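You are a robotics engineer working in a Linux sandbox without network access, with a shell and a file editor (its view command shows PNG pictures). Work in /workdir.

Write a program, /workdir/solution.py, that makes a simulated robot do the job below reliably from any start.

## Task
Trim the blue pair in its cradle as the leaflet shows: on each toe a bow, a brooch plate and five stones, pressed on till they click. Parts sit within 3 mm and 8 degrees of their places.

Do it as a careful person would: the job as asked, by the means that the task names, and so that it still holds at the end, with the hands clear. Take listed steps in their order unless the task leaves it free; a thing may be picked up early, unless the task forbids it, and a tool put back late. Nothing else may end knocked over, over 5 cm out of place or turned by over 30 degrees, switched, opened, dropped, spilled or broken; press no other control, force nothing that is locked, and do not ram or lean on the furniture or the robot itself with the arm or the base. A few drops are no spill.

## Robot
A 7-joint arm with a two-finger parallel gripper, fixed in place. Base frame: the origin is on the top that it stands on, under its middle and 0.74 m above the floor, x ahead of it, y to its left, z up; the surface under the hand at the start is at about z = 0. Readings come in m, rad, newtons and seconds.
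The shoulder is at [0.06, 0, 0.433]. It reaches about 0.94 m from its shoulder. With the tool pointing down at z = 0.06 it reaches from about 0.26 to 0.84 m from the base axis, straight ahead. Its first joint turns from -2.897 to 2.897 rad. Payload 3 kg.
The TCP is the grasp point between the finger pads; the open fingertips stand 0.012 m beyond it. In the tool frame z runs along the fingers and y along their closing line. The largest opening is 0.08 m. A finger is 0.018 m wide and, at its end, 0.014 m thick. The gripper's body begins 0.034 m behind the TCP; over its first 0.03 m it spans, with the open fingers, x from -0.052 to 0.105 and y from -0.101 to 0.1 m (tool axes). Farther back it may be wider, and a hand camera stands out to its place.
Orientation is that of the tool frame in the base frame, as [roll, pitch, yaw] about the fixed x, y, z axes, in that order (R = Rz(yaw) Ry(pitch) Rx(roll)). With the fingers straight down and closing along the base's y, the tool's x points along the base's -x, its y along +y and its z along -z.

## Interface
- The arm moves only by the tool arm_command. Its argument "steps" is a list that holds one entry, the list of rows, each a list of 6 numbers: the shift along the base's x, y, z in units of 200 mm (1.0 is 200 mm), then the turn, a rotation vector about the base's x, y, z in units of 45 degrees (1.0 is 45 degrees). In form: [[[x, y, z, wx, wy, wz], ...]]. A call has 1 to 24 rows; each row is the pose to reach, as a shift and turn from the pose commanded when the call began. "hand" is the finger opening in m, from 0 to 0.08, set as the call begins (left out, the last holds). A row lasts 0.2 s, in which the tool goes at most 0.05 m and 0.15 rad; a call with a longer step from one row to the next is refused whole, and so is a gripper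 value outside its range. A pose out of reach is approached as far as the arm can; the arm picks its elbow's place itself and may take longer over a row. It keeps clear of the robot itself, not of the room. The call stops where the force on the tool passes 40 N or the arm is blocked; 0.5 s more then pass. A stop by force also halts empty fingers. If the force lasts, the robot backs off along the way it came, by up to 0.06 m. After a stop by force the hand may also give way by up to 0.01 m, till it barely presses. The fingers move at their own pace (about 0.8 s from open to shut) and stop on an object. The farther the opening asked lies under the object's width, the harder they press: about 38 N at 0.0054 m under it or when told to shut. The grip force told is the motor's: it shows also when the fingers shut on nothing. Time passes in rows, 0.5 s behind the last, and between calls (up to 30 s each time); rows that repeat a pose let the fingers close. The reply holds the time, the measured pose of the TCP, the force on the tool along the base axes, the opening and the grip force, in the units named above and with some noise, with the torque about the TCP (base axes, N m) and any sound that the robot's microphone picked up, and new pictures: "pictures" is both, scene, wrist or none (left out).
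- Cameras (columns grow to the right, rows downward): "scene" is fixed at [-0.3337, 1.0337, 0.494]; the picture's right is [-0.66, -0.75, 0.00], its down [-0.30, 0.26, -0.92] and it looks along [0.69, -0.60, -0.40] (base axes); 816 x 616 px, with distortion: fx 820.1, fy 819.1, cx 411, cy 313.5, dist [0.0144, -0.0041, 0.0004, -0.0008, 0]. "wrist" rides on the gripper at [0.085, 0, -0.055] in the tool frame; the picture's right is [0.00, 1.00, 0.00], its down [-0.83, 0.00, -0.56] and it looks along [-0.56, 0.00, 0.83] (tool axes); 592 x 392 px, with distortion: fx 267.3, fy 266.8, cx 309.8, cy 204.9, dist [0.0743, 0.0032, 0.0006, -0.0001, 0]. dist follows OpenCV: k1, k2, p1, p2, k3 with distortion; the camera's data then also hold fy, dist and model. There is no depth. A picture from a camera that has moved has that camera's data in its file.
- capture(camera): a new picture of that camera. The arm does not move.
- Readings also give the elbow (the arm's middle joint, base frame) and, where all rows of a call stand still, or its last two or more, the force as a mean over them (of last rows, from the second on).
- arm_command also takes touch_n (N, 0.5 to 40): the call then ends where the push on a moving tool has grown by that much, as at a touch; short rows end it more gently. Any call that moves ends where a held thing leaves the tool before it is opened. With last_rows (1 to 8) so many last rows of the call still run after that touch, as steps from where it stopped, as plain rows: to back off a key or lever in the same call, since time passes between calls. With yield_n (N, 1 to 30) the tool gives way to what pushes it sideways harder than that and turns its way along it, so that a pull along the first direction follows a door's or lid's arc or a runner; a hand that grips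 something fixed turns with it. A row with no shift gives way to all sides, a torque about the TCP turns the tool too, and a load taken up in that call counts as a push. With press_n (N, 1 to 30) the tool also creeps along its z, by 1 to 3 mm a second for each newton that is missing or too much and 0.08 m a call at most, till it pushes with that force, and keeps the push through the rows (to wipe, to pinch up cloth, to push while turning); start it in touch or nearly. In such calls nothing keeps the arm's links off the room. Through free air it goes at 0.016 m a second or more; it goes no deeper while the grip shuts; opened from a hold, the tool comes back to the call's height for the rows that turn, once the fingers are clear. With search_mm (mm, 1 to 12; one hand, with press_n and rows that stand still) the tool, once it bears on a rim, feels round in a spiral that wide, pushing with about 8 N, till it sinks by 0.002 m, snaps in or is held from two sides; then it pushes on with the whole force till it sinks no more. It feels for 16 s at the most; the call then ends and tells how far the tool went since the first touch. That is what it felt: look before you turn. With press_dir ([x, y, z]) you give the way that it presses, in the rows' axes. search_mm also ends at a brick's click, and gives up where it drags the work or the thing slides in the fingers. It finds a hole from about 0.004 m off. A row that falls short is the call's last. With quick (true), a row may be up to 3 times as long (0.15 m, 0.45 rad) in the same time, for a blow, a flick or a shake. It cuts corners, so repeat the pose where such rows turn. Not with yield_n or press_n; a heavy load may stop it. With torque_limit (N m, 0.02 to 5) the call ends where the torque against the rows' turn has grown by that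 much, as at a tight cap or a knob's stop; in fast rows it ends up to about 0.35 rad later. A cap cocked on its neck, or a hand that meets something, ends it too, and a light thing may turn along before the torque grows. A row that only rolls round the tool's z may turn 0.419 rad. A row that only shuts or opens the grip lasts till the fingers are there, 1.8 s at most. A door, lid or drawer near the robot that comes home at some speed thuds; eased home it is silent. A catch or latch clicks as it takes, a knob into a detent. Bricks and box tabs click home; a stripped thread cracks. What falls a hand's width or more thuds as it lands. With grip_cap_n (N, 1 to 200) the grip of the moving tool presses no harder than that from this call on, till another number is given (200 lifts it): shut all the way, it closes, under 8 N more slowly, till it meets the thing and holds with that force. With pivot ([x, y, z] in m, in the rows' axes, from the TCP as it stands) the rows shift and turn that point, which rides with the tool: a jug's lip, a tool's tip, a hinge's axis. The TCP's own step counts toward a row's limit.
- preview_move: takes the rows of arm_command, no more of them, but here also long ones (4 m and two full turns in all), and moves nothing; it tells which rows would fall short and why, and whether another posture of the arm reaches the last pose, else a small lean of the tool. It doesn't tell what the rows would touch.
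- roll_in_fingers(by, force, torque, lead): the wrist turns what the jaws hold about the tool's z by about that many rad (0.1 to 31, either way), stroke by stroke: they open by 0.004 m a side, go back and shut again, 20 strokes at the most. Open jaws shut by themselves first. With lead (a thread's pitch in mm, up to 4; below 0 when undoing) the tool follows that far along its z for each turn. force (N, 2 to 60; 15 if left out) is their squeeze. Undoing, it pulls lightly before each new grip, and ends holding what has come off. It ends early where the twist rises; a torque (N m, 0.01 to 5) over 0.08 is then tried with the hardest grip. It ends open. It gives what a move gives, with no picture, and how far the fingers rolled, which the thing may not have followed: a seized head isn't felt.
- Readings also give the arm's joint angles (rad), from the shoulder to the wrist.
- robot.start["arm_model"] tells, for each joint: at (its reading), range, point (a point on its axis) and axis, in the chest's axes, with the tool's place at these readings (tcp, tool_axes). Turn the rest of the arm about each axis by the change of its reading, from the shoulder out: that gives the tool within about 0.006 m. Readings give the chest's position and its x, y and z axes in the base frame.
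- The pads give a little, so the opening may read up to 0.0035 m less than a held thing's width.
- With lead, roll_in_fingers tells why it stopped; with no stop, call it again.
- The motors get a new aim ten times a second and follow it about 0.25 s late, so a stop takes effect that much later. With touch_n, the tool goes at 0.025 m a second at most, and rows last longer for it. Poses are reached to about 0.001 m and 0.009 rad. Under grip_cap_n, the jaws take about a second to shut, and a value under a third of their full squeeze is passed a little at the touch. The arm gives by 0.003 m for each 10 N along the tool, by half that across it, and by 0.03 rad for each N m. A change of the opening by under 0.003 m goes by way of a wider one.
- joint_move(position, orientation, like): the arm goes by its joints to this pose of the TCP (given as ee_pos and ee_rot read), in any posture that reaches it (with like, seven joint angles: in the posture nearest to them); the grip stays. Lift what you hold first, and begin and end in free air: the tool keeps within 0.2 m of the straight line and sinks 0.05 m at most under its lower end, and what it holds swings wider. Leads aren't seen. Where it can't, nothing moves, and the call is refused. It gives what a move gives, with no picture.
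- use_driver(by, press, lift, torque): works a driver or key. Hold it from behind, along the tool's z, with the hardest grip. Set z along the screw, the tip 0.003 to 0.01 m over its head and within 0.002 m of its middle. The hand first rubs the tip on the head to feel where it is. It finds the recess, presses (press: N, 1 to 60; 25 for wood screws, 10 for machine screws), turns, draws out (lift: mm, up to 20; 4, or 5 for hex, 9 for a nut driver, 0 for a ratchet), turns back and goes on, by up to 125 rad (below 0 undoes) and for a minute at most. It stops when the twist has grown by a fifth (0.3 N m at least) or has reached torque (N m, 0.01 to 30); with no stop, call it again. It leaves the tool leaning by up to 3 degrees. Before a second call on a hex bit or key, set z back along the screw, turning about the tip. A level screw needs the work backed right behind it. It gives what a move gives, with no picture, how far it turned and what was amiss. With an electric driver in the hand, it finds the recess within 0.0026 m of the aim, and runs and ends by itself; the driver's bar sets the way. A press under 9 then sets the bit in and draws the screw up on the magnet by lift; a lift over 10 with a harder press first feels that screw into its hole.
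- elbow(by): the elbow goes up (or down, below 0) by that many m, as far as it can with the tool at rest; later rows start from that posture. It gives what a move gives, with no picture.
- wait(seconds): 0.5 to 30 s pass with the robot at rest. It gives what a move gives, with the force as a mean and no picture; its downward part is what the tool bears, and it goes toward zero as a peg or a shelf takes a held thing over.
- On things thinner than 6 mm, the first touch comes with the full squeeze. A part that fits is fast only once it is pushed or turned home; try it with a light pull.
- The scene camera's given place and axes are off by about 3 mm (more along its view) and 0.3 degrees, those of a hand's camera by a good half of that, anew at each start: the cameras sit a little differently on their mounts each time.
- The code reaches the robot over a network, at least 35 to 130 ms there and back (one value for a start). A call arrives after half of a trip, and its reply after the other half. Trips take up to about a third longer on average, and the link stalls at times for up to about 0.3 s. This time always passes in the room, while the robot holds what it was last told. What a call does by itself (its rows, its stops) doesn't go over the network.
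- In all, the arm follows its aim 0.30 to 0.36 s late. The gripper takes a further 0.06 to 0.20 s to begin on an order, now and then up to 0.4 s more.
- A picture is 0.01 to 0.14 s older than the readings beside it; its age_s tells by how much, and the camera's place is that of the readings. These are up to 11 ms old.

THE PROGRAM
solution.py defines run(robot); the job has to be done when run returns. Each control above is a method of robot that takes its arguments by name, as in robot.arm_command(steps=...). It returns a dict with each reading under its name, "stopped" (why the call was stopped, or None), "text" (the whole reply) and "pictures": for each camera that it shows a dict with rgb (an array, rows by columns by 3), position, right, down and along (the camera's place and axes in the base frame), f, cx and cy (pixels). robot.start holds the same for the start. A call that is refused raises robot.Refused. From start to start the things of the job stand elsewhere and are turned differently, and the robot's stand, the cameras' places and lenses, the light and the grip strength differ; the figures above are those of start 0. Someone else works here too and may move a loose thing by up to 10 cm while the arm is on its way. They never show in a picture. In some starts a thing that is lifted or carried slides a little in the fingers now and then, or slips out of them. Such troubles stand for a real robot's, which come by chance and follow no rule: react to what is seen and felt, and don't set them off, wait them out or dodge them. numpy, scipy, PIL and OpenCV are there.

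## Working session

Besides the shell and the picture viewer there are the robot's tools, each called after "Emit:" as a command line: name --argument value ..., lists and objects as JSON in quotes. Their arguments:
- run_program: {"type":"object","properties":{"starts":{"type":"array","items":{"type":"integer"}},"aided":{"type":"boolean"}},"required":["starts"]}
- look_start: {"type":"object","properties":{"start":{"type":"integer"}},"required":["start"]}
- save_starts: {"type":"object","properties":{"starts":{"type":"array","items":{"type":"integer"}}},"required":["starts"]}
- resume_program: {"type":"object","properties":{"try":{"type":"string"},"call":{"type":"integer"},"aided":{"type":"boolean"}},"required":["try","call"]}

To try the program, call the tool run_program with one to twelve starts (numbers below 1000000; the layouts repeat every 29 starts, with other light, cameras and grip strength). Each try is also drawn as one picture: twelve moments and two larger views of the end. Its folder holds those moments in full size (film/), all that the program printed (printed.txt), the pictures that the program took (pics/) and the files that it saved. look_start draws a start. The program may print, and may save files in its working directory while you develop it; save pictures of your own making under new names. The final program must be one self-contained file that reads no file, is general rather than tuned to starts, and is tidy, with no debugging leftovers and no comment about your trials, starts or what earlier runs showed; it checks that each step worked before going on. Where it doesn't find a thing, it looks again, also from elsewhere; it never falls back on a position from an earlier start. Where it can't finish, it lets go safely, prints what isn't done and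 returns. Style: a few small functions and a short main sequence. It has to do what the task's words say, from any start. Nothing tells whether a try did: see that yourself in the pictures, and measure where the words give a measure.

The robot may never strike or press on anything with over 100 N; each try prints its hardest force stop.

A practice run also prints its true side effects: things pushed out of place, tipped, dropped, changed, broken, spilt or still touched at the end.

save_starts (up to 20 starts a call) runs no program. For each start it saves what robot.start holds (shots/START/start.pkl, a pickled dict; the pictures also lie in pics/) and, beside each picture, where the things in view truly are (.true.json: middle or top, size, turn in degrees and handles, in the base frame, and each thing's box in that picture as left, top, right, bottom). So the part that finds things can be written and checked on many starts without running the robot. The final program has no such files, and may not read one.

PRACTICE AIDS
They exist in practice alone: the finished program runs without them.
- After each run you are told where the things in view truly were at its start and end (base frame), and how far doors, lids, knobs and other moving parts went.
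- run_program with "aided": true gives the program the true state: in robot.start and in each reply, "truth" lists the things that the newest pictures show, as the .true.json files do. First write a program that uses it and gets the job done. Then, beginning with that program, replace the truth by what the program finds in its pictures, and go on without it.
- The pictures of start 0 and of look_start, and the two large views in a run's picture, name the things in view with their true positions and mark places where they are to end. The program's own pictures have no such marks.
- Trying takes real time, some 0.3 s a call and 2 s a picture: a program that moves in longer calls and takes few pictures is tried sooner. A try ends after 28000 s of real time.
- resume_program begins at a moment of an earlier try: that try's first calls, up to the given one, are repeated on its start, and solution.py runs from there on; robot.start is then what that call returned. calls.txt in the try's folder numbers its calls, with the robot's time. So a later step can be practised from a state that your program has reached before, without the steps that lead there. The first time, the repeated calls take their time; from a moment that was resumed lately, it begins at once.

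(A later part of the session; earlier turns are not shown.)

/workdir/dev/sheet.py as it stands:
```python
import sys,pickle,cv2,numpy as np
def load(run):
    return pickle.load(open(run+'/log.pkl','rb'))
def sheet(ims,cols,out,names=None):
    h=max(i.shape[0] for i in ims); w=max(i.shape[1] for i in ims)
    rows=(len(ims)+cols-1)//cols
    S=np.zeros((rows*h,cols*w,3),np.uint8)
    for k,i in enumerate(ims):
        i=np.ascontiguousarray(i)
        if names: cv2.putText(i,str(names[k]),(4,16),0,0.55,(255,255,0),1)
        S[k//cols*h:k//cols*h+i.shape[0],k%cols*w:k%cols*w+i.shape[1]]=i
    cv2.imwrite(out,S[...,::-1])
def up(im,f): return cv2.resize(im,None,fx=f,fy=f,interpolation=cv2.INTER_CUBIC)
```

Emit:
run_program --starts '[57,37,34,50,40,42,46,32,54]' --aided true

```text
start 57: the program ran to its end; ended at 869 s after 462 calls; force stops 0; side effects: none; picture: runs/025_start57/film.png
truly, at the start (base frame, m): shoe cradle middle [0.562, 0.032, 0.027], turned -135.0 degrees; blue left shoe middle [0.349, -0.275, 0.063], turned 53.0 degrees; blue right shoe middle [0.395, -0.061, 0.063], turned 51.0 degrees; white bow middle [0.714, 0.389, 0.024], turned -135.0 degrees; gold brooch plate middle [0.815, 0.288, 0.025], turned -135.0 degrees; white bow middle [0.762, 0.341, 0.024], turned -135.0 degrees; gold brooch plate middle [0.868, 0.235, 0.025], turned -135.0 degrees; pink stone middle [0.409, 0.136, 0.015], turned 75.0 degrees; pink stone middle [0.651, 0.421, 0.015], turned -148.0 degrees; pink stone middle [0.762, 0.028, 0.015], turned 13.0 degrees; pink stone middle [0.788, 0.099, 0.015], turned -102.0 degrees; green centre stone middle [0.532, 0.384, 0.009], turned -128.0 degrees; pink stone middle [0.823, 0.153, 0.015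], turned -123.0 degrees; pink stone middle [0.514, 0.265, 0.015], turned 35.0 degrees; pink stone middle [0.587, 0.267, 0.015], turned 39.0 degrees; pink stone middle [0.552, 0.273, 0.015], turned 134.0 degrees
truly, at the end (base frame, m): shoe cradle middle [0.562, 0.032, 0.027], turned -135.0 degrees; blue left shoe middle [0.523, -0.006, 0.081], turned 44.0 degrees; blue right shoe middle [0.601, 0.072, 0.081], turned 45.0 degrees; white bow middle [0.483, 0.034, 0.075], turned -136.0 degrees; gold brooch plate middle [0.483, 0.034, 0.082], turned 136.0 degrees; white bow middle [0.561, 0.112, 0.075], turned -135.0 degrees; gold brooch plate middle [0.562, 0.112, 0.082], turned 45.0 degrees; pink stone middle [0.466, 0.034, 0.087], turned 88.0 degrees; pink stone middle [0.579, 0.112, 0.087], turned 141.0 degrees; pink stone middle [0.561, 0.095, 0.087], turned 125.0 degrees; pink stone middle [0.562, 0.129, 0.087], turned -102.0 degrees; green centre stone middle [0.483, 0.034, 0.09], turned -173.0 degrees; pink stone middle [0.545, 0.112, 0.087], turned -30.0 degrees; pink stone middle [0.5, 0.035, 0.087], turned 9.0 degrees; pink stone middle [0.483, 0.017, 0.087], turned -63.0 degrees; pink stone middle [0.483, 0.051, 0.087], turned -169.0 degrees
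Both shoes are trimmed.
cpu 167 calls 463

start 37: the program ran to its end; ended at 944 s after 482 calls; force stops 0; side effects: none; picture: runs/025_start37/film.png
truly, at the start (base frame, m): shoe cradle middle [0.413, 0.186, 0.027], turned 179.0 degrees; blue left shoe middle [0.449, -0.15, 0.063], turned -88.0 degrees; blue right shoe middle [0.365, -0.037, 0.063], turned 95.0 degrees; white bow middle [0.23, 0.58, 0.024], turned -90.0 degrees; gold brooch plate middle [0.373, 0.58, 0.025], turned -90.0 degrees; white bow middle [0.298, 0.58, 0.024], turned -90.0 degrees; gold brooch plate middle [0.447, 0.58, 0.025], turned -90.0 degrees; pink stone middle [0.441, 0.419, 0.015], turned -51.0 degrees; pink stone middle [0.48, 0.441, 0.015], turned -17.0 degrees; pink stone middle [0.144, 0.456, 0.006], turned -44.0 degrees; pink stone middle [0.305, 0.639, 0.015], turned 7.0 degrees; green centre stone middle [0.206, 0.643, 0.018], turned -17.0 degrees; pink stone middle [0.199, 0.469, 0.015], turned 2.0 degrees; pink stone middle [0.311, 0.364, 0.015], turned 21.0 degrees; pink stone middle [0.228, 0.207, 0.015], turned 109.0 degrees; pink stone middle [0.23, 0.368, 0.015], turned -118.0 degrees
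truly, at the end (base frame, m): shoe cradle middle [0.413, 0.186, 0.027], turned 179.0 degrees; blue left shoe middle [0.358, 0.191, 0.081], turned -1.0 degrees; blue right shoe middle [0.469, 0.185, 0.081], turned -1.0 degrees; white bow middle [0.359, 0.247, 0.075], turned -179.0 degrees; gold brooch plate middle [0.359, 0.247, 0.082], turned -94.0 degrees; white bow middle [0.471, 0.241, 0.075], turned 177.0 degrees; gold brooch plate middle [0.471, 0.241, 0.082], turned -89.0 degrees; pink stone middle [0.482, 0.253, 0.087], turned -8.0 degrees; pink stone middle [0.458, 0.252, 0.087], turned -60.0 degrees; pink stone middle [0.348, 0.26, 0.087], turned -89.0 degrees; pink stone middle [0.459, 0.228, 0.087], turned 40.0 degrees; green centre stone middle [0.471, 0.241, 0.09], turned -76.0 degrees; pink stone middle [0.372, 0.258, 0.087], turned 6.0 degrees; pink stone middle [0.347, 0.236, 0.087], turned 89.0 degrees; pink stone middle [0.483, 0.229, 0.087], turned -100.0 degrees; pink stone middle [0.371, 0.234, 0.087], turned 164.0 degrees
Both shoes are trimmed.
cpu 173 calls 483

start 34: the program ran to its end; ended at 1256 s after 614 calls; force stops 2, the hardest at 40 N; side effects: none; picture: runs/025_start34/film.png
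truly, at the start (base frame, m): shoe cradle middle [0.375, 0.27, 0.027], turned -90.0 degrees; blue left shoe middle [0.369, -0.065, 0.063], turned 90.0 degrees; blue right shoe middle [0.368, 0.05, 0.063], turned 90.0 degrees; white bow middle [0.23, 0.63, 0.024], turned -90.0 degrees; gold brooch plate middle [0.373, 0.63, 0.025], turned -90.0 degrees; white bow middle [0.298, 0.63, 0.024], turned -90.0 degrees; gold brooch plate middle [0.447, 0.63, 0.025], turned -90.0 degrees; pink stone middle [0.452, 0.448, 0.015], turned 97.0 degrees; pink stone middle [0.253, 0.447, 0.015], turned -151.0 degrees; pink stone middle [0.405, 0.439, 0.015], turned 178.0 degrees; pink stone middle [0.356, 0.716, 0.015], turned -53.0 degrees; green centre stone middle [0.175, 0.444, 0.018], turned -161.0 degrees; pink stone middle [0.5, 0.408, 0.015], turned 24.0 degrees; pink stone middle [0.444, 0.543, 0.015], turned -42.0 degrees; pink stone middle [0.304, 0.693, 0.015], turned -83.0 degrees; pink stone middle [0.172, 0.589, 0.015], turned 55.0 degrees
truly, at the end (base frame, m): shoe cradle middle [0.376, 0.271, 0.027], turned -90.0 degrees; blue left shoe middle [0.374, 0.216, 0.081], turned 90.0 degrees; blue right shoe middle [0.373, 0.326, 0.081], turned 90.0 degrees; white bow middle [0.317, 0.216, 0.075], turned -91.0 degrees; gold brooch plate middle [0.317, 0.216, 0.082], turned 0.0 degrees; white bow middle [0.317, 0.326, 0.075], turned -90.0 degrees; gold brooch plate middle [0.317, 0.327, 0.082], turned -2.0 degrees; pink stone middle [0.329, 0.228, 0.087], turned 98.0 degrees; pink stone middle [0.305, 0.228, 0.087], turned 120.0 degrees; pink stone middle [0.329, 0.204, 0.087], turned 83.0 degrees; pink stone middle [0.329, 0.338, 0.087], turned 7.0 degrees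; green centre stone middle [0.318, 0.216, 0.092], turned -145.0 degrees; pink stone middle [0.305, 0.204, 0.087], turned 100.0 degrees; pink stone middle [0.305, 0.315, 0.087], turned 29.0 degrees; pink stone middle [0.329, 0.314, 0.087], turned -130.0 degrees; pink stone middle [0.305, 0.339, 0.087], turned -6.0 degrees
Both shoes are trimmed.
cpu 359 calls 615

start 50: the program ran to its end; ended at 719 s after 381 calls; force stops 0; side effects: none; picture: runs/025_start50/film.png
truly, at the start (base frame, m): shoe cradle middle [0.375, 0.32, 0.027], turned -90.0 degrees; blue left shoe middle [0.368, -0.015, 0.063], turned 90.0 degrees; blue right shoe middle [0.368, 0.1, 0.063], turned 90.0 degrees; white bow middle [0.23, 0.68, 0.024], turned -90.0 degrees; gold brooch plate middle [0.373, 0.68, 0.025], turned -90.0 degrees; white bow middle [0.298, 0.68, 0.024], turned -90.0 degrees; gold brooch plate middle [0.447, 0.68, 0.025], turned -90.0 degrees; pink stone middle [0.316, 0.601, 0.015], turned -8.0 degrees; pink stone middle [0.271, 0.618, 0.015], turned 127.0 degrees; pink stone middle [0.418, 0.624, 0.015], turned -65.0 degrees; pink stone middle [0.147, 0.466, 0.006], turned 38.0 degrees; green centre stone middle [0.352, 0.548, 0.018], turned 9.0 degrees; pink stone middle [0.207, 0.454, 0.015], turned -5.0 degrees; pink stone middle [0.505, 0.557, 0.015], turned -84.0 degrees; pink stone middle [0.458, 0.569, 0.015], turned -176.0 degrees; pink stone middle [0.516, 0.456, 0.015], turned 68.0 degrees
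truly, at the end (base frame, m): shoe cradle middle [0.375, 0.32, 0.027], turned -90.0 degrees; blue left shoe middle [0.374, 0.264, 0.081], turned 91.0 degrees; blue right shoe middle [0.372, 0.376, 0.081], turned 91.0 degrees; white bow middle [0.318, 0.264, 0.075], turned -88.0 degrees; gold brooch plate middle [0.318, 0.264, 0.082], turned 180.0 degrees; white bow middle [0.316, 0.376, 0.075], turned -88.0 degrees; gold brooch plate middle [0.316, 0.376, 0.082], turned -88.0 degrees; pink stone middle [0.327, 0.388, 0.087], turned -21.0 degrees; pink stone middle [0.306, 0.252, 0.087], turned 69.0 degrees; pink stone middle [0.328, 0.364, 0.087], turned 176.0 degrees; pink stone middle [0.33, 0.276, 0.087], turned -81.0 degrees; green centre stone middle [0.316, 0.375, 0.09], turned 3.0 degrees; pink stone middle [0.304, 0.363, 0.087], turned -69.0 degrees; pink stone middle [0.303, 0.387, 0.087], turned 109.0 degrees; pink stone middle [0.306, 0.276, 0.087], turned 85.0 degrees; green centre stone middle [0.318, 0.264, 0.09], turned 50.0 degrees
Both shoes are trimmed.
cpu 142 calls 382

start 40: the program ran to its end; ended at 849 s after 460 calls; force stops 0; side effects: none; picture: runs/025_start40/film.png
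truly, at the start (base frame, m): shoe cradle middle [0.375, 0.22, 0.027], turned -90.0 degrees; blue left shoe middle [0.35, -0.172, 0.063], turned -78.0 degrees; blue right shoe middle [0.368, 0.0, 0.063], turned 90.0 degrees; white bow middle [0.23, 0.58, 0.024], turned -90.0 degrees; gold brooch plate middle [0.373, 0.58, 0.025], turned -90.0 degrees; white bow middle [0.298, 0.58, 0.024], turned -90.0 degrees; gold brooch plate middle [0.447, 0.58, 0.025], turned -90.0 degrees; pink stone middle [0.32, 0.463, 0.015], turned -58.0 degrees; pink stone middle [0.197, 0.385, 0.015], turned 135.0 degrees; pink stone middle [0.257, 0.38, 0.015], turned 106.0 degrees; pink stone middle [0.399, 0.457, 0.015], turned -139.0 degrees; green centre stone middle [0.379, 0.07, 0.018], turned -109.0 degrees; pink stone middle [0.447, 0.378, 0.015], turned -54.0 degrees; pink stone middle [0.455, 0.426, 0.015], turned 28.0 degrees; pink stone middle [-0.005, 0.374, 0.006], turned 93.0 degrees; pink stone middle [0.397, 0.394, 0.015], turned -111.0 degrees
truly, at the end (base frame, m): shoe cradle middle [0.374, 0.219, 0.027], turned -90.0 degrees; blue left shoe middle [0.373, 0.164, 0.081], turned 90.0 degrees; blue right shoe middle [0.371, 0.274, 0.081], turned 91.0 degrees; white bow middle [0.317, 0.163, 0.075], turned -89.0 degrees; gold brooch plate middle [0.317, 0.163, 0.082], turned -179.0 degrees; white bow middle [0.315, 0.274, 0.075], turned -91.0 degrees; gold brooch plate middle [0.315, 0.274, 0.082], turned 0.0 degrees; pink stone middle [0.329, 0.175, 0.087], turned -38.0 degrees; pink stone middle [0.303, 0.286, 0.087], turned 76.0 degrees; pink stone middle [0.305, 0.175, 0.087], turned 2.0 degrees; pink stone middle [0.327, 0.286, 0.087], turned -76.0 degrees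; green centre stone middle [0.315, 0.274, 0.09], turned -80.0 degrees; pink stone middle [0.305, 0.151, 0.087], turned 68.0 degrees; pink stone middle [0.303, 0.262, 0.087], turned 63.0 degrees; pink stone middle [0.327, 0.262, 0.087], turned 15.0 degrees; green centre stone middle [0.317, 0.163, 0.09], turned 150.0 degrees
Both shoes are trimmed.
cpu 158 calls 461

start 42: the program ran to its end; ended at 1023 s after 501 calls; force stops 0; side effects: none; picture: runs/025_start42/film.png
truly, at the start (base frame, m): shoe cradle middle [0.375, 0.22, 0.027], turned -90.0 degrees; blue left shoe middle [0.378, -0.165, 0.063], turned 95.0 degrees; blue right shoe middle [0.368, 0.0, 0.063], turned 90.0 degrees; white bow middle [0.23, 0.58, 0.024], turned -90.0 degrees; gold brooch plate middle [0.373, 0.58, 0.025], turned -90.0 degrees; white bow middle [0.298, 0.58, 0.024], turned -90.0 degrees; gold brooch plate middle [0.447, 0.58, 0.025], turned -90.0 degrees; pink stone middle [0.339, 0.456, 0.015], turned -64.0 degrees; pink stone middle [0.126, 0.438, 0.007], turned -90.0 degrees; pink stone middle [0.437, 0.68, 0.015], turned 134.0 degrees; pink stone middle [0.225, 0.647, 0.015], turned -15.0 degrees; green centre stone middle [0.344, 0.375, 0.018], turned -66.0 degrees; pink stone middle [0.171, 0.547, 0.015], turned 9.0 degrees; pink stone middle [0.453, 0.43, 0.015], turned 74.0 degrees; pink stone middle [0.494, 0.378, 0.015], turned -178.0 degrees; pink stone middle [0.211, 0.192, 0.015], turned 42.0 degrees
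truly, at the end (base frame, m): shoe cradle middle [0.375, 0.22, 0.027], turned -90.0 degrees; blue left shoe middle [0.372, 0.164, 0.081], turned 90.0 degrees; blue right shoe middle [0.373, 0.277, 0.081], turned 90.0 degrees; white bow middle [0.316, 0.163, 0.075], turned -89.0 degrees; gold brooch plate middle [0.316, 0.164, 0.082], turned 0.0 degrees; white bow middle [0.316, 0.278, 0.075], turned -90.0 degrees; gold brooch plate middle [0.317, 0.278, 0.082], turned -3.0 degrees; pink stone middle [0.304, 0.152, 0.087], turned -30.0 degrees; pink stone middle [0.329, 0.289, 0.087], turned 157.0 degrees; pink stone middle [0.328, 0.265, 0.087], turned 173.0 degrees; pink stone middle [0.304, 0.266, 0.087], turned -25.0 degrees; green centre stone middle [0.316, 0.164, 0.09], turned -125.0 degrees; pink stone middle [0.305, 0.29, 0.087], turned 11.0 degrees; pink stone middle [0.328, 0.176, 0.087], turned 19.0 degrees; pink stone middle [0.304, 0.176, 0.087], turned -95.0 degrees; green centre stone middle [0.316, 0.278, 0.09], turned -4.0 degrees
Both shoes are trimmed.
cpu 231 calls 502

start 46: the program ran to its end; ended at 821 s after 448 calls; force stops 0; side effects: none; picture: runs/025_start46/film.png
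truly, at the start (base frame, m): shoe cradle middle [0.375, 0.32, 0.027], turned -90.0 degrees; blue left shoe middle [0.413, -0.006, 0.063], turned 84.0 degrees; blue right shoe middle [0.368, 0.1, 0.063], turned 90.0 degrees; white bow middle [0.23, 0.68, 0.024], turned -90.0 degrees; gold brooch plate middle [0.373, 0.68, 0.025], turned -90.0 degrees; white bow middle [0.298, 0.68, 0.024], turned -90.0 degrees; gold brooch plate middle [0.447, 0.68, 0.025], turned -90.0 degrees; pink stone middle [0.38, 0.546, 0.015], turned 108.0 degrees; pink stone middle [0.273, 0.552, 0.015], turned 31.0 degrees; pink stone middle [0.188, 0.442, 0.015], turned 148.0 degrees; pink stone middle [0.511, 0.602, 0.015], turned 95.0 degrees; green centre stone middle [0.31, 0.476, 0.018], turned 147.0 degrees; pink stone middle [0.339, 0.745, 0.015], turned 136.0 degrees; pink stone middle [0.467, 0.565, 0.015], turned 169.0 degrees; pink stone middle [0.201, 0.242, 0.015], turned -92.0 degrees; pink stone middle [0.441, 0.623, 0.015], turned 60.0 degrees
truly, at the end (base frame, m): shoe cradle middle [0.375, 0.32, 0.027], turned -90.0 degrees; blue left shoe middle [0.375, 0.266, 0.081], turned 90.0 degrees; blue right shoe middle [0.371, 0.377, 0.081], turned 90.0 degrees; white bow middle [0.319, 0.266, 0.075], turned -90.0 degrees; gold brooch plate middle [0.319, 0.266, 0.082], turned 1.0 degrees; white bow middle [0.314, 0.377, 0.075], turned -90.0 degrees; gold brooch plate middle [0.315, 0.376, 0.082], turned 1.0 degrees; pink stone middle [0.331, 0.254, 0.087], turned 78.0 degrees; pink stone middle [0.307, 0.254, 0.087], turned 95.0 degrees; pink stone middle [0.306, 0.278, 0.087], turned 88.0 degrees; pink stone middle [0.327, 0.365, 0.087], turned -146.0 degrees;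 green centre stone middle [0.319, 0.266, 0.09], turned 105.0 degrees; pink stone middle [0.327, 0.389, 0.087], turned 109.0 degrees; pink stone middle [0.303, 0.388, 0.087], turned -66.0 degrees; pink stone middle [0.33, 0.278, 0.087], turned -31.0 degrees; pink stone middle [0.303, 0.364, 0.087], turned 53.0 degrees
Both shoes are trimmed.
cpu 131 calls 449

start 32: the program ran to its end; ended at 305 s after 231 calls; force stops 0; side effects: centre r is still touched; picture: runs/025_start32/film.png
truly, at the start (base frame, m): shoe cradle middle [0.395, -0.001, 0.027], turned -171.0 degrees; blue left shoe middle [0.424, -0.347, 0.063], turned -79.0 degrees; blue right shoe middle [0.368, -0.2, 0.063], turned 90.0 degrees; white bow middle [0.23, 0.38, 0.024], turned -90.0 degrees; gold brooch plate middle [0.373, 0.38, 0.025], turned -90.0 degrees; white bow middle [0.298, 0.38, 0.024], turned -90.0 degrees; gold brooch plate middle [0.447, 0.38, 0.025], turned -90.0 degrees; pink stone middle [0.318, 0.477, 0.015], turned 79.0 degrees; pink stone middle [0.311, 0.25, 0.015], turned -147.0 degrees; pink stone middle [0.407, 0.246, 0.015], turned -77.0 degrees; pink stone middle [0.405, 0.197, 0.015], turned 73.0 degrees; green centre stone middle [0.173, 0.322, 0.018], turned 80.0 degrees; pink stone middle [0.518, 0.291, 0.015], turned 48.0 degrees; pink stone middle [0.229, 0.323, 0.015], turned -17.0 degrees; pink stone middle [0.225, 0.217, 0.015], turned -16.0 degrees; pink stone middle [0.451, 0.445, 0.015], turned 162.0 degrees
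truly, at the end (base frame, m): shoe cradle middle [0.395, -0.001, 0.027], turned -171.0 degrees; blue left shoe middle [0.424, -0.347, 0.063], turned -79.0 degrees; blue right shoe middle [0.368, -0.2, 0.063], turned 90.0 degrees; white bow middle [0.23, 0.38, 0.024], turned -90.0 degrees; gold brooch plate middle [0.373, 0.38, 0.025], turned -90.0 degrees; white bow middle [0.298, 0.38, 0.024], turned -90.0 degrees; gold brooch plate middle [0.447, 0.38, 0.025], turned -90.0 degrees; pink stone middle [0.318, 0.477, 0.015], turned 79.0 degrees; pink stone middle [0.311, 0.25, 0.015], turned -147.0 degrees; pink stone middle [0.407, 0.246, 0.015], turned -77.0 degrees; pink stone middle [0.405, 0.197, 0.015], turned 73.0 degrees; green centre stone middle [0.173, 0.322, 0.018], turned 80.0 degrees; pink stone middle [0.518, 0.291, 0.015], turned 48.0 degrees; pink stone middle [0.229, 0.323, 0.015], turned -17.0 degrees; pink stone middle [0.225, 0.217, 0.015], turned -16.0 degrees; pink stone middle [0.451, 0.445, 0.015], turned 162.0 degrees
Not done: left shoe, right shoe, bow on the left shoe, bow on the righ
cpu 179 calls 209

start 54: the program ran to its end; ended at 1175 s after 574 calls; force stops 0; side effects: none; picture: runs/025_start54/film.png
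truly, at the start (base frame, m): shoe cradle middle [0.375, 0.22, 0.027], turned -90.0 degrees; blue left shoe middle [0.321, -0.161, 0.063], turned 92.0 degrees; blue right shoe middle [0.42, -0.009, 0.063], turned 69.0 degrees; white bow middle [0.23, 0.58, 0.024], turned -90.0 degrees; gold brooch plate middle [0.373, 0.58, 0.025], turned -90.0 degrees; white bow middle [0.298, 0.58, 0.024], turned -90.0 degrees; gold brooch plate middle [0.447, 0.58, 0.025], turned -90.0 degrees; pink stone middle [0.148, 0.428, 0.006], turned -89.0 degrees; pink stone middle [0.389, 0.504, 0.015], turned -166.0 degrees; pink stone middle [0.237, 0.452, 0.015], turned 174.0 degrees; pink stone middle [0.367, 0.361, 0.015], turned 15.0 degrees; green centre stone middle [0.178, 0.224, 0.018], turned 96.0 degrees; pink stone middle [0.519, 0.443, 0.015], turned 3.0 degrees; pink stone middle [0.263, 0.48, 0.015], turned 153.0 degrees; pink stone middle [0.33, 0.402, 0.015], turned -160.0 degrees; pink stone middle [0.517, 0.415, 0.015], turned -89.0 degrees
truly, at the end (base frame, m): shoe cradle middle [0.375, 0.22, 0.027], turned -90.0 degrees; blue left shoe middle [0.373, 0.163, 0.081], turned 89.0 degrees; blue right shoe middle [0.375, 0.276, 0.081], turned 91.0 degrees; white bow middle [0.316, 0.163, 0.075], turned -91.0 degrees; gold brooch plate middle [0.316, 0.164, 0.082], turned 179.0 degrees; white bow middle [0.319, 0.276, 0.075], turned -87.0 degrees; gold brooch plate middle [0.319, 0.275, 0.082], turned 177.0 degrees; pink stone middle [0.33, 0.263, 0.087], turned 17.0 degrees; pink stone middle [0.331, 0.287, 0.087], turned -138.0 degrees; pink stone middle [0.304, 0.152, 0.087], turned 116.0 degrees; pink stone middle [0.304, 0.176, 0.087], turned 59.0 degrees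; green centre stone middle [0.318, 0.275, 0.09], turned 135.0 degrees; pink stone middle [0.306, 0.264, 0.087], turned 31.0 degrees; pink stone middle [0.328, 0.175, 0.087], turned 137.0 degrees; pink stone middle [0.307, 0.288, 0.087], turned 89.0 degrees; green centre stone middle [0.316, 0.164, 0.09], turned 41.0 degrees
Both shoes are trimmed.
cpu 304 calls 575
```

```bash
cd /workdir; for s in 57 37 34 50 40 42 46 32 54; do echo == $s; grep -E "SETBACK|SLID|hemmed|FAILED|its limit|turn_square|straighten" runs/025_start$s/out.txt | cut -c1-150 | head -30; done
```

```text
== 57
[159 320] check_load ('SLID', [-0.7, 0.6, 12.2, 135.8, 34.2, 0.2]) 
[220 437] SETBACK in seat the pink stone did not go home
[393 754] turn_square ('bow', np.float64(-6.3)) 
[407 770] straighten [np.float64(-0.3), np.float64(0.5), np.float64(2.8), np.float64(-0.0)] (4s)
[460 865] straighten [np.float64(-0.7), np.float64(0.2), np.float64(1.1), np.float64(-0.5)] 
== 37
[218 447] SETBACK in seat the pink stone did not go home
[359 699] SETBACK in seat the arm was stopped: stopped in row 13: the held thing left the tool; the commanded pose is now the measured one
[429 848] straighten [np.float64(2.6), np.float64(-1.8), np.float64(-2.4), np.float64(2.5)] 
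[480 939] straighten [np.float64(2.6), np.float64(-1.4), np.float64(-2.4), np.float64(2.8)] 
== 34
[22 65] hemmed_in [501.2, 406.6, 9.0, 0.0, 0.0, 0.0] (10s)
[29 113]     . stopped in row 2: the force on the tool passed its limit at 40 N (the  [] z 39.1 F [-0.7, -0.6, 2.3] w 0.0289
[30 114] SETBACK in pick the fingers met something above the pink stone
[41 132] hemmed_in [501.3, 406.0, 9.0, 0.0, 0.0, 0.0] (12s)
[45 177]     . stopped in row 20: the force on the tool passed its limit at 40 N (the [] z 38.5 F [-0.5, -0.2, -0.2] w 0.0278
[45 177] SETBACK in pick the arm was stopped: stopped in row 20: the force on the tool passed its limit at 40 N (the readings are from after the stop)
[45 177] PRINT Setback: the arm was stopped: stopped in row 20: the force on the tool passed its limit at 40 N (the readings are from after the stop);
[55 192] hemmed_in [501.4, 406.6, 9.0, 0.0, 0.0, 0.0] (10s)
[129 350] SETBACK in seat the arm was stopped: stopped in row 8: the held thing left the tool; the commanded pose is now the measured one
[178 456] SETBACK in seat the left shoe did not go into the cradle
[229 567] SETBACK in seat the left shoe did not go into the cradle
[375 850] check_load ('SLID', [0.2, 0.2, 12.7, 0.6, -0.7, 0.1]) 
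[559 1166] straighten [np.float64(-1.0), np.float64(0.4), np.float64(-1.4), np.float64(-1.9)] 
[612 1250] straighten [np.float64(-1.0), np.float64(0.5), np.float64(0.3), np.float64(-1.6)] 
== 50
[22 66] hemmed_in [516.5, 456.6, 9.0, 0.0, 0.0, 0.0] (7s)
[127 289] check_load ('SLID', [0.6, -0.0, 10.9, 179.9, -1.0, -0.1]) 
[310 607] turn_square ('brooch plate', np.float64(-4.9)) 
[319 621] turn_square ('brooch plate', np.float64(5.0)) 
[327 631] straighten [np.float64(2.5), np.float64(1.6), np.float64(0.0), np.float64(1.3)] (3s)
[379 715] straighten [np.float64(2.2), np.float64(2.2), np.float64(-0.4), np.float64(1.9)] 
== 40
[137 289] check_load ('SLID', [0.9, 0.0, 10.8, -180.0, -1.0, 0.0]) 
[302 564] SETBACK in locate no pink stone was found
[400 750] straighten [np.float64(1.0), np.float64(-0.6), np.float64(0.7), np.float64(0.2)] 
[458 845] straighten [np.float64(0.7), np.float64(-0.9), np.float64(0.6), np.float64(0.3)] 
== 42
[25 76] hemmed_in [210.5, 191.7, 9.0, 0.0, 0.0, 0.0] (2s)
[62 166] SETBACK in seat the arm was stopped: stopped in row 8: the held thing left the tool; the commanded pose is now the measured one
[217 459] SETBACK in seat the arm was stopped: stopped in row 12: the held thing left the tool; the commanded pose is now the measured one
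[238 523] SETBACK in pick the fingers did not close on the pink stone
[444 927] straighten [np.float64(0.8), np.float64(0.1), np.float64(-0.1), np.float64(-3.0)] 
[461 956] check_load ('SLID', [0.1, -0.6, 25.9, 105.0, 8.4, 0.0]) 
[482 994] check_load ('SLID', [-0.6, -0.2, 24.8, 15.0, -0.1, -0.0]) 
[499 1019] straighten [np.float64(1.1), np.float64(0.1), np.float64(0.2), np.float64(-2.8)] 
== 46
[157 318] check_load ('SLID', [0.9, 0.8, 12.8, 44.9, -24.7, -0.2]) 
[223 437] SETBACK in seat the pink stone did not go home
[230 447] check_load ('SLID', [-3.1, 0.9, 12.3, -15.0, -0.3, 0.0]) 
[379 703] turn_square ('bow', np.float64(4.4)) 
[393 723] turn_square ('brooch plate', np.float64(-5.3)) 
[401 733] straighten [np.float64(0.1), np.float64(0.0), np.float64(1.0), np.float64(0.9)] (4s)
[446 815] straighten [np.float64(0.0), np.float64(-0.0), np.float64(1.1), np.float64(1.0)] 
== 32
[24 66] hemmed_in [232.8, 12.9, 9.0, 0.0, 0.0, 0.0] 
[110 0] SETBACK in do_step the hand finds no room to look
[129 0] SETBACK in do_step the hand finds no room to look
[148 0] SETBACK in do_step the hand finds no room to look
[166 0] SETBACK in do_step the hand finds no room to look
== 54
[334 654] SETBACK in seat the pink stone did not go home
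[358 704] SETBACK in locate no pink stone was found
[385 794] SETBACK in locate no pink stone was found
[408 859] SETBACK in locate no pink stone was found
[495 1047] turn_square ('brooch plate', np.float64(-11.0)) 
[505 1058] straighten [np.float64(-0.3), np.float64(2.5), np.float64(-1.0), np.float64(-0.1)] (4s)
[539 1120] SETBACK in pick the centre stone is not between the fingers as it should be
[546 1130] check_load ('SLID', [0.2, -0.6, 25.8, 45.0, 21.8, -0.0]) 
[572 1171] straighten [np.float64(-0.7), np.float64(2.9), np.float64(-1.0), np.float64(-3.2)] 
```

```bash
cd /workdir; cat dev/o.sh; grep -v "fit " runs/025_start32/out.txt | cut -c1-220 | sed -n 4,40p; echo; grep -v "fit " runs/025_start34/out.txt | cut -c1-200 | sed -n 5,40p
```

```text
# usage: o.sh run start [from-call] [to-call]  - compact log
awk -v a=${3:-0} -v b=${4:-99999} '{n=substr($1,2)+0; if(n>=a&&n<=b)print}' /workdir/runs/$1_start$2/out.txt | grep -v -e 'fit find' -e 'fit take_stock' -e 'fit calibrate' -e PRINT -e '^\[[0-9 ]*\] recover' | sed -e 's/stopped in row [0-9]*: the force on the tool changed by as much as wa[a-z ]*/touch /' -e 's/, /,/g' | cut -c1-${W:-170}
[24 66] explore DONE (58s)
[24 66] hemmed_in [232.8, 12.9, 9.0, 0.0, 0.0, 0.0] 
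[27 93] sightings [('centr', [231.1, 11.7, 18.5], 0, 2.0)] 
[35 108] pick ([-0.6, 0.4, 26.3, 150.0, -15.3, 0.0], 'w', 15.6, 'polar', [4.0, 171.0, 60.0, 146.0, -15.0, -0.0], 'grip', 38.9) 
[37 0] PRINT Setback: row 1 steps farther than a row can; nothing moved
[39 115] recover  
[41 0] PRINT Setback: row 1 steps farther than a row can; nothing moved
[43 121] recover  
[45 0] PRINT Setback: row 1 steps farther than a row can; nothing moved
[47 127] recover  
[49 0] PRINT Setback: row 1 steps farther than a row can; nothing moved
[51 132] recover  
[53 0] PRINT Setback: row 1 steps farther than a row can; nothing moved
[55 138] recover  
[57 0] PRINT Setback: row 1 steps farther than a row can; nothing moved
[59 144] recover  
[61 0] PRINT Setback: row 1 steps farther than a row can; nothing moved
[63 149]     .  ['out of reach, approached as far as the arm can: row 3 (row 3: joint 5, 6 at its end (1 is at the shoulder); sh'] z 223.9 F [0.5, -0.3, -0.4] w 0.0156
[63 149] recover  
[64 0]     preview would fall short: row 1 (row 1: joint 5, 6 at its end (1 is at the shoulder); short by 0.023 m and 0
[65 0]     preview would fall short: row 1 (row 1: joint 5, 6 at its end (1 is at the shoulder); short by 0.024 m and 0
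[66 0]     preview would fall short: row 1 (row 1: joint 5, 6 at its end (1 is at the shoulder); short by 0.023 m and 0
[67 0]     preview would fall short: row 1 (row 1: joint 5, 6 at its end (1 is at the shoulder); short by 0.023 m and 0
[68 0]     preview would fall short: row 1 (row 1: joint 5, 6 at its end (1 is at the shoulder); short by 0.023 m and 0
[69 0]     preview would fall short: row 1 (row 1: joint 5, 6 at its end (1 is at the shoulder); short by 0.023 m and 0
[70 0]     preview would fall short: row 1 (row 1: joint 5, 6 at its end (1 is at the shoulder); short by 0.023 m and 0
[71 0]     preview would fall short: row 1 (row 1: joint 5, 6 at its end (1 is at the shoulder); short by 0.023 m and 0
[72 0]     preview would fall short: row 1 (row 1: joint 5, 6 at its end (1 is at the shoulder); short by 0.023 m and 0
[73 0]     preview would fall short: row 1 (row 1: joint 5, 6 at its end (1 is at the shoulder); short by 0.023 m and 0
[74 0]     preview would fall short: row 1 (row 1: joint 5, 6 at its end (1 is at the shoulder); short by 0.023 m and 0
[76 0] PRINT Setback: row 1 steps farther than a row can; nothing moved
[78 161]     .  ['out of reach, approached as far as the arm can: row 1 (row 1: joint 5, 6 at its end (1 is at the shoulder); sh'] z 224.6 F [0.3, 0.3, 0.3] w 0.0156
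[78 161] recover  
[79 0]     preview would fall short: row 1 (row 1: joint 5, 6 at its end (1 is at the shoulder); short by 0.024 m and 0
[80 0]     preview would fall short: row 1 (row 1: joint 5, 6 at its end (1 is at the shoulder); short by 0.024 m and 0
[81 0]     preview would fall short: row 1 (row 1: joint 5, 6 at its end (1 is at the shoulder); short by 0.024 m and 0
[82 0]     preview would fall short: row 1 (row 1: joint 5, 6 at its end (1 is at the shoulder); short by 0.024 m and 0

[22 65] hemmed_in [501.2, 406.6, 9.0, 0.0, 0.0, 0.0] (10s)
[24 100] sightings [('pink ', [499.1, 408.2, 14.5], 0, 2.0)] 
[29 113]     . stopped in row 2: the force on the tool passed its limit at 40 N (the  [] z 39.1 F [-0.7, -0.6, 2.3] w 0.0289
[30 114] SETBACK in pick the fingers met something above the pink stone
[30 114] PRINT Setback: the fingers met something above the pink stone
[34 122]     elbow [-0.503, -0.435, 1.248, 2.498, 0.555, 0.869, -1.196] [0.026, -0.192, 0.723, 2.522, 0.187, 0.773, -0.925]
[35 124]     joint_move [0.026, -0.192, 0.723, 2.522, 0.187, 0.773, -0.925] [0.716, -0.147, 0.026, 2.527, 0.017, 0.757, -0.801]
[35 124] recover  
[41 132] take_stock mat [345, 264, 0] -0 s1.00; leafl [546, 487, 0] -0 s1.00; cradl [375, 270, 9] -0 s1.00; right [311, 51, 9] -1 s0.88; left  [311, -63, 9] -2 s0.82; rack [339, 627, 9] -0 s0.63; bow 
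[41 132] hemmed_in [501.3, 406.0, 9.0, 0.0, 0.0, 0.0] (12s)
[43 167] sightings [('pink ', [499.2, 408.4, 14.5], 0, 2.0)] 
[45 177]     . stopped in row 20: the force on the tool passed its limit at 40 N (the [] z 38.5 F [-0.5, -0.2, -0.2] w 0.0278
[45 177] SETBACK in pick the arm was stopped: stopped in row 20: the force on the tool passed its limit at 40 N (the readings are from after the stop); the commanded pose is now the measured one
[45 177] PRINT Setback: the arm was stopped: stopped in row 20: the force on the tool passed its limit at 40 N (the readings are from after the stop); the commanded pose is now the measured one
[49 184]     joint_move [0.634, -0.15, 0.119, 2.524, 0.03, 0.768, -0.803] [0.724, -0.15, 0.028, 2.525, 0.01, 0.768, -0.787]
[49 184] recover  
[55 192] take_stock mat [345, 265, 0] -0 s1.00; leafl [546, 487, 0] -0 s1.00; cradl [375, 270, 9] -0 s1.00; right [311, 52, 9] -1 s0.88; left  [311, -62, 9] -2 s0.82; rack [340, 628, 9] -0 s0.63; bow 
[55 192] hemmed_in [501.4, 406.6, 9.0, 0.0, 0.0, 0.0] (10s)
[57 227] sightings [('pink ', [499.0, 408.3, 14.5], 0, 2.0)] 
[66 246] pick ([1.3, 1.3, 16.9, 45.0, -22.0, -0.0], 'w', 11.8, 'polar', [43.0, 600.0, 51.0, 2.0, -22.0, 0.0], 'grip', 33.2) (5s)
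[70 257]     . stopped in row 9: the force on the tool changed by as much as was aske [] z 25.9 F [0.8, -0.4, 0.9] w 0.0118
[73 262] set_down [208.7, 490.0, 64.5, 59.9, -22.1, -0.1] (5s)
[81 272] locate ('right shoe', [312.1, 50.4, 9.0, -0.1, 0.0, 0.0]) 
[90 287] pick ([87.1, 3.3, 32.2, -0.8, -0.2, 0.0], 'w', 49.8, 'polar', [9.0, 344.0, 66.0, -10.0, -0.0, 0.0], 'grip', 32.8) 
[93 294]     . stopped in row 11: the force on the tool changed by as much as was ask [] z 67.9 F [-1.0, 0.6, -1.9] w 0.0496
[96 300]     . stopped in row 10: the force on the tool changed by as much as was ask [] z 65.9 F [-0.5, -0.6, -2.0] w 0.0496
[99 305]     . stopped in row 9: the force on the tool changed by as much as was aske [] z 69.2 F [0.4, 0.8, -1.6] w 0.0496
[102 311]     . stopped in row 11: the force on the tool changed by as much as was ask [] z 62.1 F [-0.2, 0.8, -3.1] w 0.0495
[105 315] seat ([317.5, 325.8, 27.1, -0.1, 0.0, 0.0], 'hand', [406.1, 329.3, 61.7, -1.0, 0.1, -0.3], 'twist', -11) 
[110 322] verify_shoe [-56.8, 56.3, 18.0, -0.0, 0.0, 0.0] 
[110 322] do_step DONE 1 right shoe (3s)
[118 332] locate ('left shoe', [324.1, -96.8, 9.0, -11.4, 0.0, 0.0]) 
[127 347] pick ([85.1, -3.3, 32.1, 0.8, -0.1, -0.0], 'w', 49.8, 'polar', [-18.0, 367.0, 67.0, 8.0, -0.0, -0.0], 'grip', 32.5) 
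[129 350]     . stopped in row 8: the held thing left the tool; the commanded pose is  [] z 72.9 F [-0.1, 1.2, 0.1] w 0.0
[129 350] SETBACK in seat the arm was stopped: stopped in row 8: the held thing left the tool; the commanded pose is now the measured one
[129 350] PRINT Setback: the arm was stopped: stopped in row 8: the held thing left the tool; the commanded pose is now the measured one
```

```bash
cd /workdir; cat dev/j.py; python3 dev/j.py 025 34 24 30; python3 dev/j.py 025 34 43 46;  python3 dev/j.py 025 34 58 66; python3 dev/j.py 025 32 33 40; python3 dev/j.py 025 32 59 64; cat dev/lib.py
```

```text
import pickle,sys,numpy as np
log=pickle.load(open(f'/workdir/runs/{sys.argv[1]}_start{sys.argv[2]}/tap.pkl','rb'))
for k in range(int(sys.argv[3]),int(sys.argv[4])+1):
    n,kw,r=log[k]
    if n=='preview_move': print(k,'preview',len(kw['steps'][0]),r['text'][:120].replace('\n',' ')); continue
    print(k,n[:5],len(kw['steps'][0]) if 'steps' in kw else '',{a:b for a,b in kw.items() if a not in('steps','fits','pictures','position','orientation','like')},r['t'],'q',np.round(r['joint angles'],2).tolist(),np.round(1000*np.array(r['ee_pos']),1).tolist(),'F',r['wrist_force'],'w',r['grip_width'],(r['stopped'] or '')[:18],[l[:200] for l in r['text'].split('\n') if l.startswith(('out of','heard'))] or '')
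24 arm_c 21 {'hand': 0.08} 100.3 q [-1.74, -0.98, 2.56, 1.82, 0.89, 0.63, -1.83] [479.1, 446.7, 62.6] F [0.3, -0.3, -0.1] w 0.0798  
25 preview 18 every row is in reach
26 arm_c 20 {'hand': 0.028} 109.4 q [-1.63, -1.15, 2.38, 1.8, 1.18, 0.74, -0.44] [500.2, 408.9, 39.1] F [-4.1, -2.3, 9.4] w 0.0284  
27 arm_c 3 {} 110.7 q [-1.64, -1.15, 2.38, 1.79, 1.18, 0.75, -0.45] [500.4, 408.9, 39.2] F [-10.6, -7.1, 16.1] w 0.0289  
28 arm_c 3 {} 112.1 q [-1.63, -1.15, 2.38, 1.79, 1.18, 0.74, -0.45] [501.3, 409.6, 39.1] F [-10.7, -7.9, 19.7] w 0.029  
29 arm_c 4 {'touch_n': 4} 113.2 q [-1.63, -1.15, 2.38, 1.79, 1.18, 0.74, -0.44] [502.2, 410.1, 39.1] F [-0.7, -0.6, 2.3] w 0.0289 stopped in row 2:  
30 arm_c 2 {} 114.3 q [-1.63, -1.15, 2.38, 1.79, 1.18, 0.74, -0.45] [502.1, 410.0, 39.2] F [0.4, -0.9, 1.1] w 0.0286  
43 arm_c 21 {'hand': 0.08} 166.6 q [0.6, 0.86, 0.2, 1.86, -0.36, 0.45, -1.04] [481.7, 446.1, 61.5] F [0.4, 0.1, -0.1] w 0.0796  
44 preview 18 every row is in reach
45 arm_c 20 {'hand': 0.028} 177.3 q [0.79, 0.88, -0.04, 1.88, 0.07, 0.39, 0.18] [502.2, 410.3, 38.5] F [-0.5, -0.2, -0.2] w 0.0278 stopped in row 20: 
46 arm_c 2 {} 178.5 q [0.79, 0.88, -0.04, 1.88, 0.07, 0.39, 0.18] [502.5, 410.3, 38.6] F [-0.1, 0.3, -0.9] w 0.0278  
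58 preview 16 every row is in reach
59 preview 15 every row is in reach
60 arm_c 17 {'hand': 0.028} 236.4 q [0.71, 0.9, 0.07, 2.09, 0.17, -0.23, -0.21] [495.9, 408.0, 37.9] F [-0.3, 0.5, 0.4] w 0.0286  
61 arm_c 3 {} 237.8 q [0.7, 0.9, 0.07, 2.08, 0.16, -0.22, -0.22] [499.9, 408.4, 39.5] F [-0.1, 0.2, -0.2] w 0.0286  
62 arm_c 4 {'touch_n': 4} 239.3 q [0.7, 0.94, 0.07, 2.04, 0.16, -0.23, -0.22] [502.1, 410.5, 26.4] F [-0.1, -0.7, 0.4] w 0.0286  
63 arm_c 3 {} 240.7 q [0.7, 0.94, 0.07, 2.05, 0.16, -0.24, -0.21] [500.1, 409.0, 26.8] F [0.4, -1.2, 0.1] w 0.0286  
64 arm_c 3 {} 242.1 q [0.71, 0.94, 0.07, 2.05, 0.16, -0.24, -0.21] [500.2, 409.7, 25.8] F [1.3, -0.4, -0.1] w 0.0286  
65 arm_c 2 {'hand': 0.0} 243.7 q [0.71, 0.94, 0.07, 2.05, 0.16, -0.24, -0.21] [500.2, 409.7, 25.9] F [-0.5, 0.5, 0.1] w 0.0118  
66 arm_c 5 {} 245.5 q [0.71, 0.87, 0.07, 2.1, 0.17, -0.21, -0.21] [499.5, 408.6, 50.8] F [0.2, 0.1, 0.3] w 0.0118  
33 arm_c 6 {'touch_n': 4} 104.8 q [-1.0, 0.78, 0.37, 2.78, -1.9, 0.32, -1.35] [230.3, 11.9, 35.2] F [0.5, 0.2, -0.2] w 0.0333  
34 arm_c 2 {'hand': 0.0} 106.4 q [-1.0, 0.78, 0.37, 2.78, -1.9, 0.32, -1.35] [230.4, 11.9, 35.3] F [-0.1, 0.3, 0.9] w 0.0156  
35 arm_c 5 {} 108.2 q [-1.01, 0.66, 0.4, 2.85, -1.79, 0.28, -1.44] [230.3, 12.1, 59.8] F [0.3, 0.4, -0.9] w 0.0156  
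36 preview 18 every row is in reach
37 preview 16 every row is in reach
38 arm_c 2 {} 112.1 q [-1.01, 0.66, 0.4, 2.85, -1.79, 0.28, -1.44] [230.3, 12.1, 59.8] F [-0.2, 0.7, -0.4] w 0.0156  
39 arm_c 4 {} 114.9 q [-0.14, 0.55, -0.23, 2.77, -2.11, -0.19, -0.87] [230.6, 12.8, 85.3] F [-0.3, 0.3, 0.3] w 0.0156  
40 preview 17 every row is in reach
59 arm_c 4 {} 143.6 q [0.62, 0.17, -0.82, 2.77, -2.74, -0.55, -0.06] [230.4, 12.2, 210.0] F [-0.1, 0.7, 0.4] w 0.0156  
60 preview 21 every row is in reach
61 preview 19 every row is in reach
62 arm_c 2 {} 147.6 q [0.62, 0.17, -0.82, 2.77, -2.74, -0.55, -0.06] [230.4, 12.1, 210.0] F [-0.6, -0.4, 0.3] w 0.0156  
63 arm_c 4 {} 149.0 q [0.61, 0.1, -0.78, 2.76, -2.84, -0.58, 0.07] [230.9, 12.2, 223.9] F [0.5, -0.3, -0.4] w 0.0156  ['out of reach, approached as far as the arm can: row 3 (row 3: joint 5, 6 at its end (1 is at the shoulder); short by 0.005 m and 0.0 rad)']
64 preview 21 would fall short: row 1 (row 1: joint 5, 6 at its end (1 is at the shoulder); short by 0.023 m and 0.017 rad; another po
import sys,glob,pickle,json,time
sys.path.insert(0,'/workdir/dev')
from sheet import sheet,up,load
exec(''.join(open(f).read() for f in sorted(glob.glob('/workdir/src/[a-z]_*.py'))))
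np.set_printoptions(precision=1,suppress=True,linewidth=200)
def six(p): return np.r_[p[:3,3],angles(p)]
def draw(view,items,f=1,gain=1.0):
    im=np.ascontiguousarray(np.clip(up(view.rgb,f)*gain,0,255).astype(np.uint8))
    for shape,place in items:
        eye = apply(inv(place), view.eye[:3, 3])
        points = silhouette(shape, eye)
        for u in (view.project(apply(place,points))+0.5)*f-0.5:
            if abs(u).max()<5000: cv2.circle(im,(int(u[0]*16),int(u[1]*16)),16,(0,255,255),-1,cv2.LINE_AA,4)
    return im
def table_frame(i):
    T=json.load(open(f'/workdir/shots/{i%29}/pics/000_scene.true.json'))['things']
    b=[1000*np.array(t['centre']) for t in T if 'bow' in t['name']]; p=[1000*np.array(t['centre']) for t in T if 'plate' in t['name']]
    u=p[1]-b[0]; a=45*round(np.degrees(np.arctan2(u[1],u[0]))/45); F=pose(yaw=a)
    o=inv(F)@np.r_[b[0],1]; return F@pose(0,50*round((o[1]-580)/50)),T
class Rec:
    def __init__(s,run):
        s.log=pickle.load(open(f'/workdir/runs/{run}/tap.pkl','rb')); s.start=s.full(s.log[0][2]); s.arm=Arm(s); s.truth=s.start.get('truth')
    def full(s,r):
        r=dict(r); r['pictures']={k:dict(p,rgb=cv2.imdecode(p['rgb'],1)) for k,p in r['pictures'].items()}; return r
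    def view(s,k):
        r=s.full(s.log[k][2]); s.arm.note(r); v=View(r['pictures']['wrist'],s.arm.place@s.arm.mount); v.hand=s.arm.place; v.k=k; v.kw=s.log[k][1]; return v
    def tagged(s,t): return [s.view(k) for k,l in enumerate(s.log) if l[1].get('tag')==t]
    def shots(s): return [k for k,l in enumerate(s.log) if k and 'wrist' in l[2]['pictures']]
R10=['010_start%d'%i for i in (30,32,42,44,54,57,55,37)]
def truths(T):
    out=[]
    for t in T:
        c = 1000*np.array(t['centre']); z = 1000*t['foot_top_z'][0]
        if 'cradle' in t['name']: out.append(Thing(CRADLE, pose(c[0], c[1], 9, t['yaw']+90)))
        elif 'shoe' in t['name']: out.append(Thing(LEFT_SHOE if 'left' in t['name'] else RIGHT_SHOE, pose(c[0], c[1], z, t['yaw']-90) @ pose(-56)))
        elif 'bow' in t['name']: out.append(Thing(BOW, pose(c[0], c[1], z, t['yaw']+90)))
        elif 'plate' in t['name']: out.append(Thing(PLATE, pose(c[0], c[1], z, t['yaw'])))
        else: out.append(Thing(PINK_STONE if 'pink' in t['name'] else GREEN_STONE, pose(c[0], c[1], z)))
    return out
def err(kind,P,TT):
    t=min((t for t in TT if t.kind is kind),key=lambda t:apart(t.place,P)); e=six(inv(t.place)@P); e[3]=wrapped(e[3],-kind.symmetry/2)%kind.symmetry if 0 else (e[3]+kind.symmetry/2)%kind.symmetry-kind.symmetry/2; return e
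def calib(r,verbose=False):
    TT=truths(r.truth); c=[t for t in TT if t.kind is CRADLE][0]
    vs=r.tagged('cradle'); m0=r.arm.mount
    P,q=fit(CRADLE.shape,c.place@pose(2,-2,0,0.5),vs,(5,5,1,2),6,mount_slack=(3,3,3,0.3,0.3,0.3))
    P,q=fit(CRADLE.shape,P,vs,(5,5,1,2),2,mount_slack=(3,3,3,0.3,0.3,0.3))
    r.arm.mount=inv(vs[-1].hand)@vs[-1].eye
    if verbose: print('calib',six(inv(m0)@r.arm.mount).round(2).tolist(),'cradle err',err(CRADLE,P,TT).round(2).tolist(),round(q,2))
    return TT
def crop(v,items,at,half=45,f=4,gain=1.3):
    im=draw(v,items,f,gain); u=(v.project(np.asarray(at)[None])[0]*f).astype(int)
    im=cv2.copyMakeBorder(im,*(half*f,)*4,cv2.BORDER_CONSTANT); u=np.clip(u,0,np.array(v.rgb.shape[1::-1])*f-1)
    return im[u[1]:u[1]+2*half*f,u[0]:u[0]+2*half*f]
def show(run,ks=None,f=1,cols=3,out='v/a.png',box=None,gain=1.0):
    r=Rec(run); ims=[]; names=[]
    for k in (ks if ks is not None else r.shots()):
        v=r.view(k); fits=r.log[k][1].get('fits',[])
        if fits: v.eye=fits[-1][5]
        im=draw(v,[(x[1].astype(float),x[3]) for x in fits if x[4]>0.55 or x[0]!='sightings'],f,gain)
        if box: im=im[int(box[1]*f):int(box[3]*f),int(box[0]*f):int(box[2]*f)]
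        ims.append(im); names.append(k)
    sheet(ims,cols,out,names)
```

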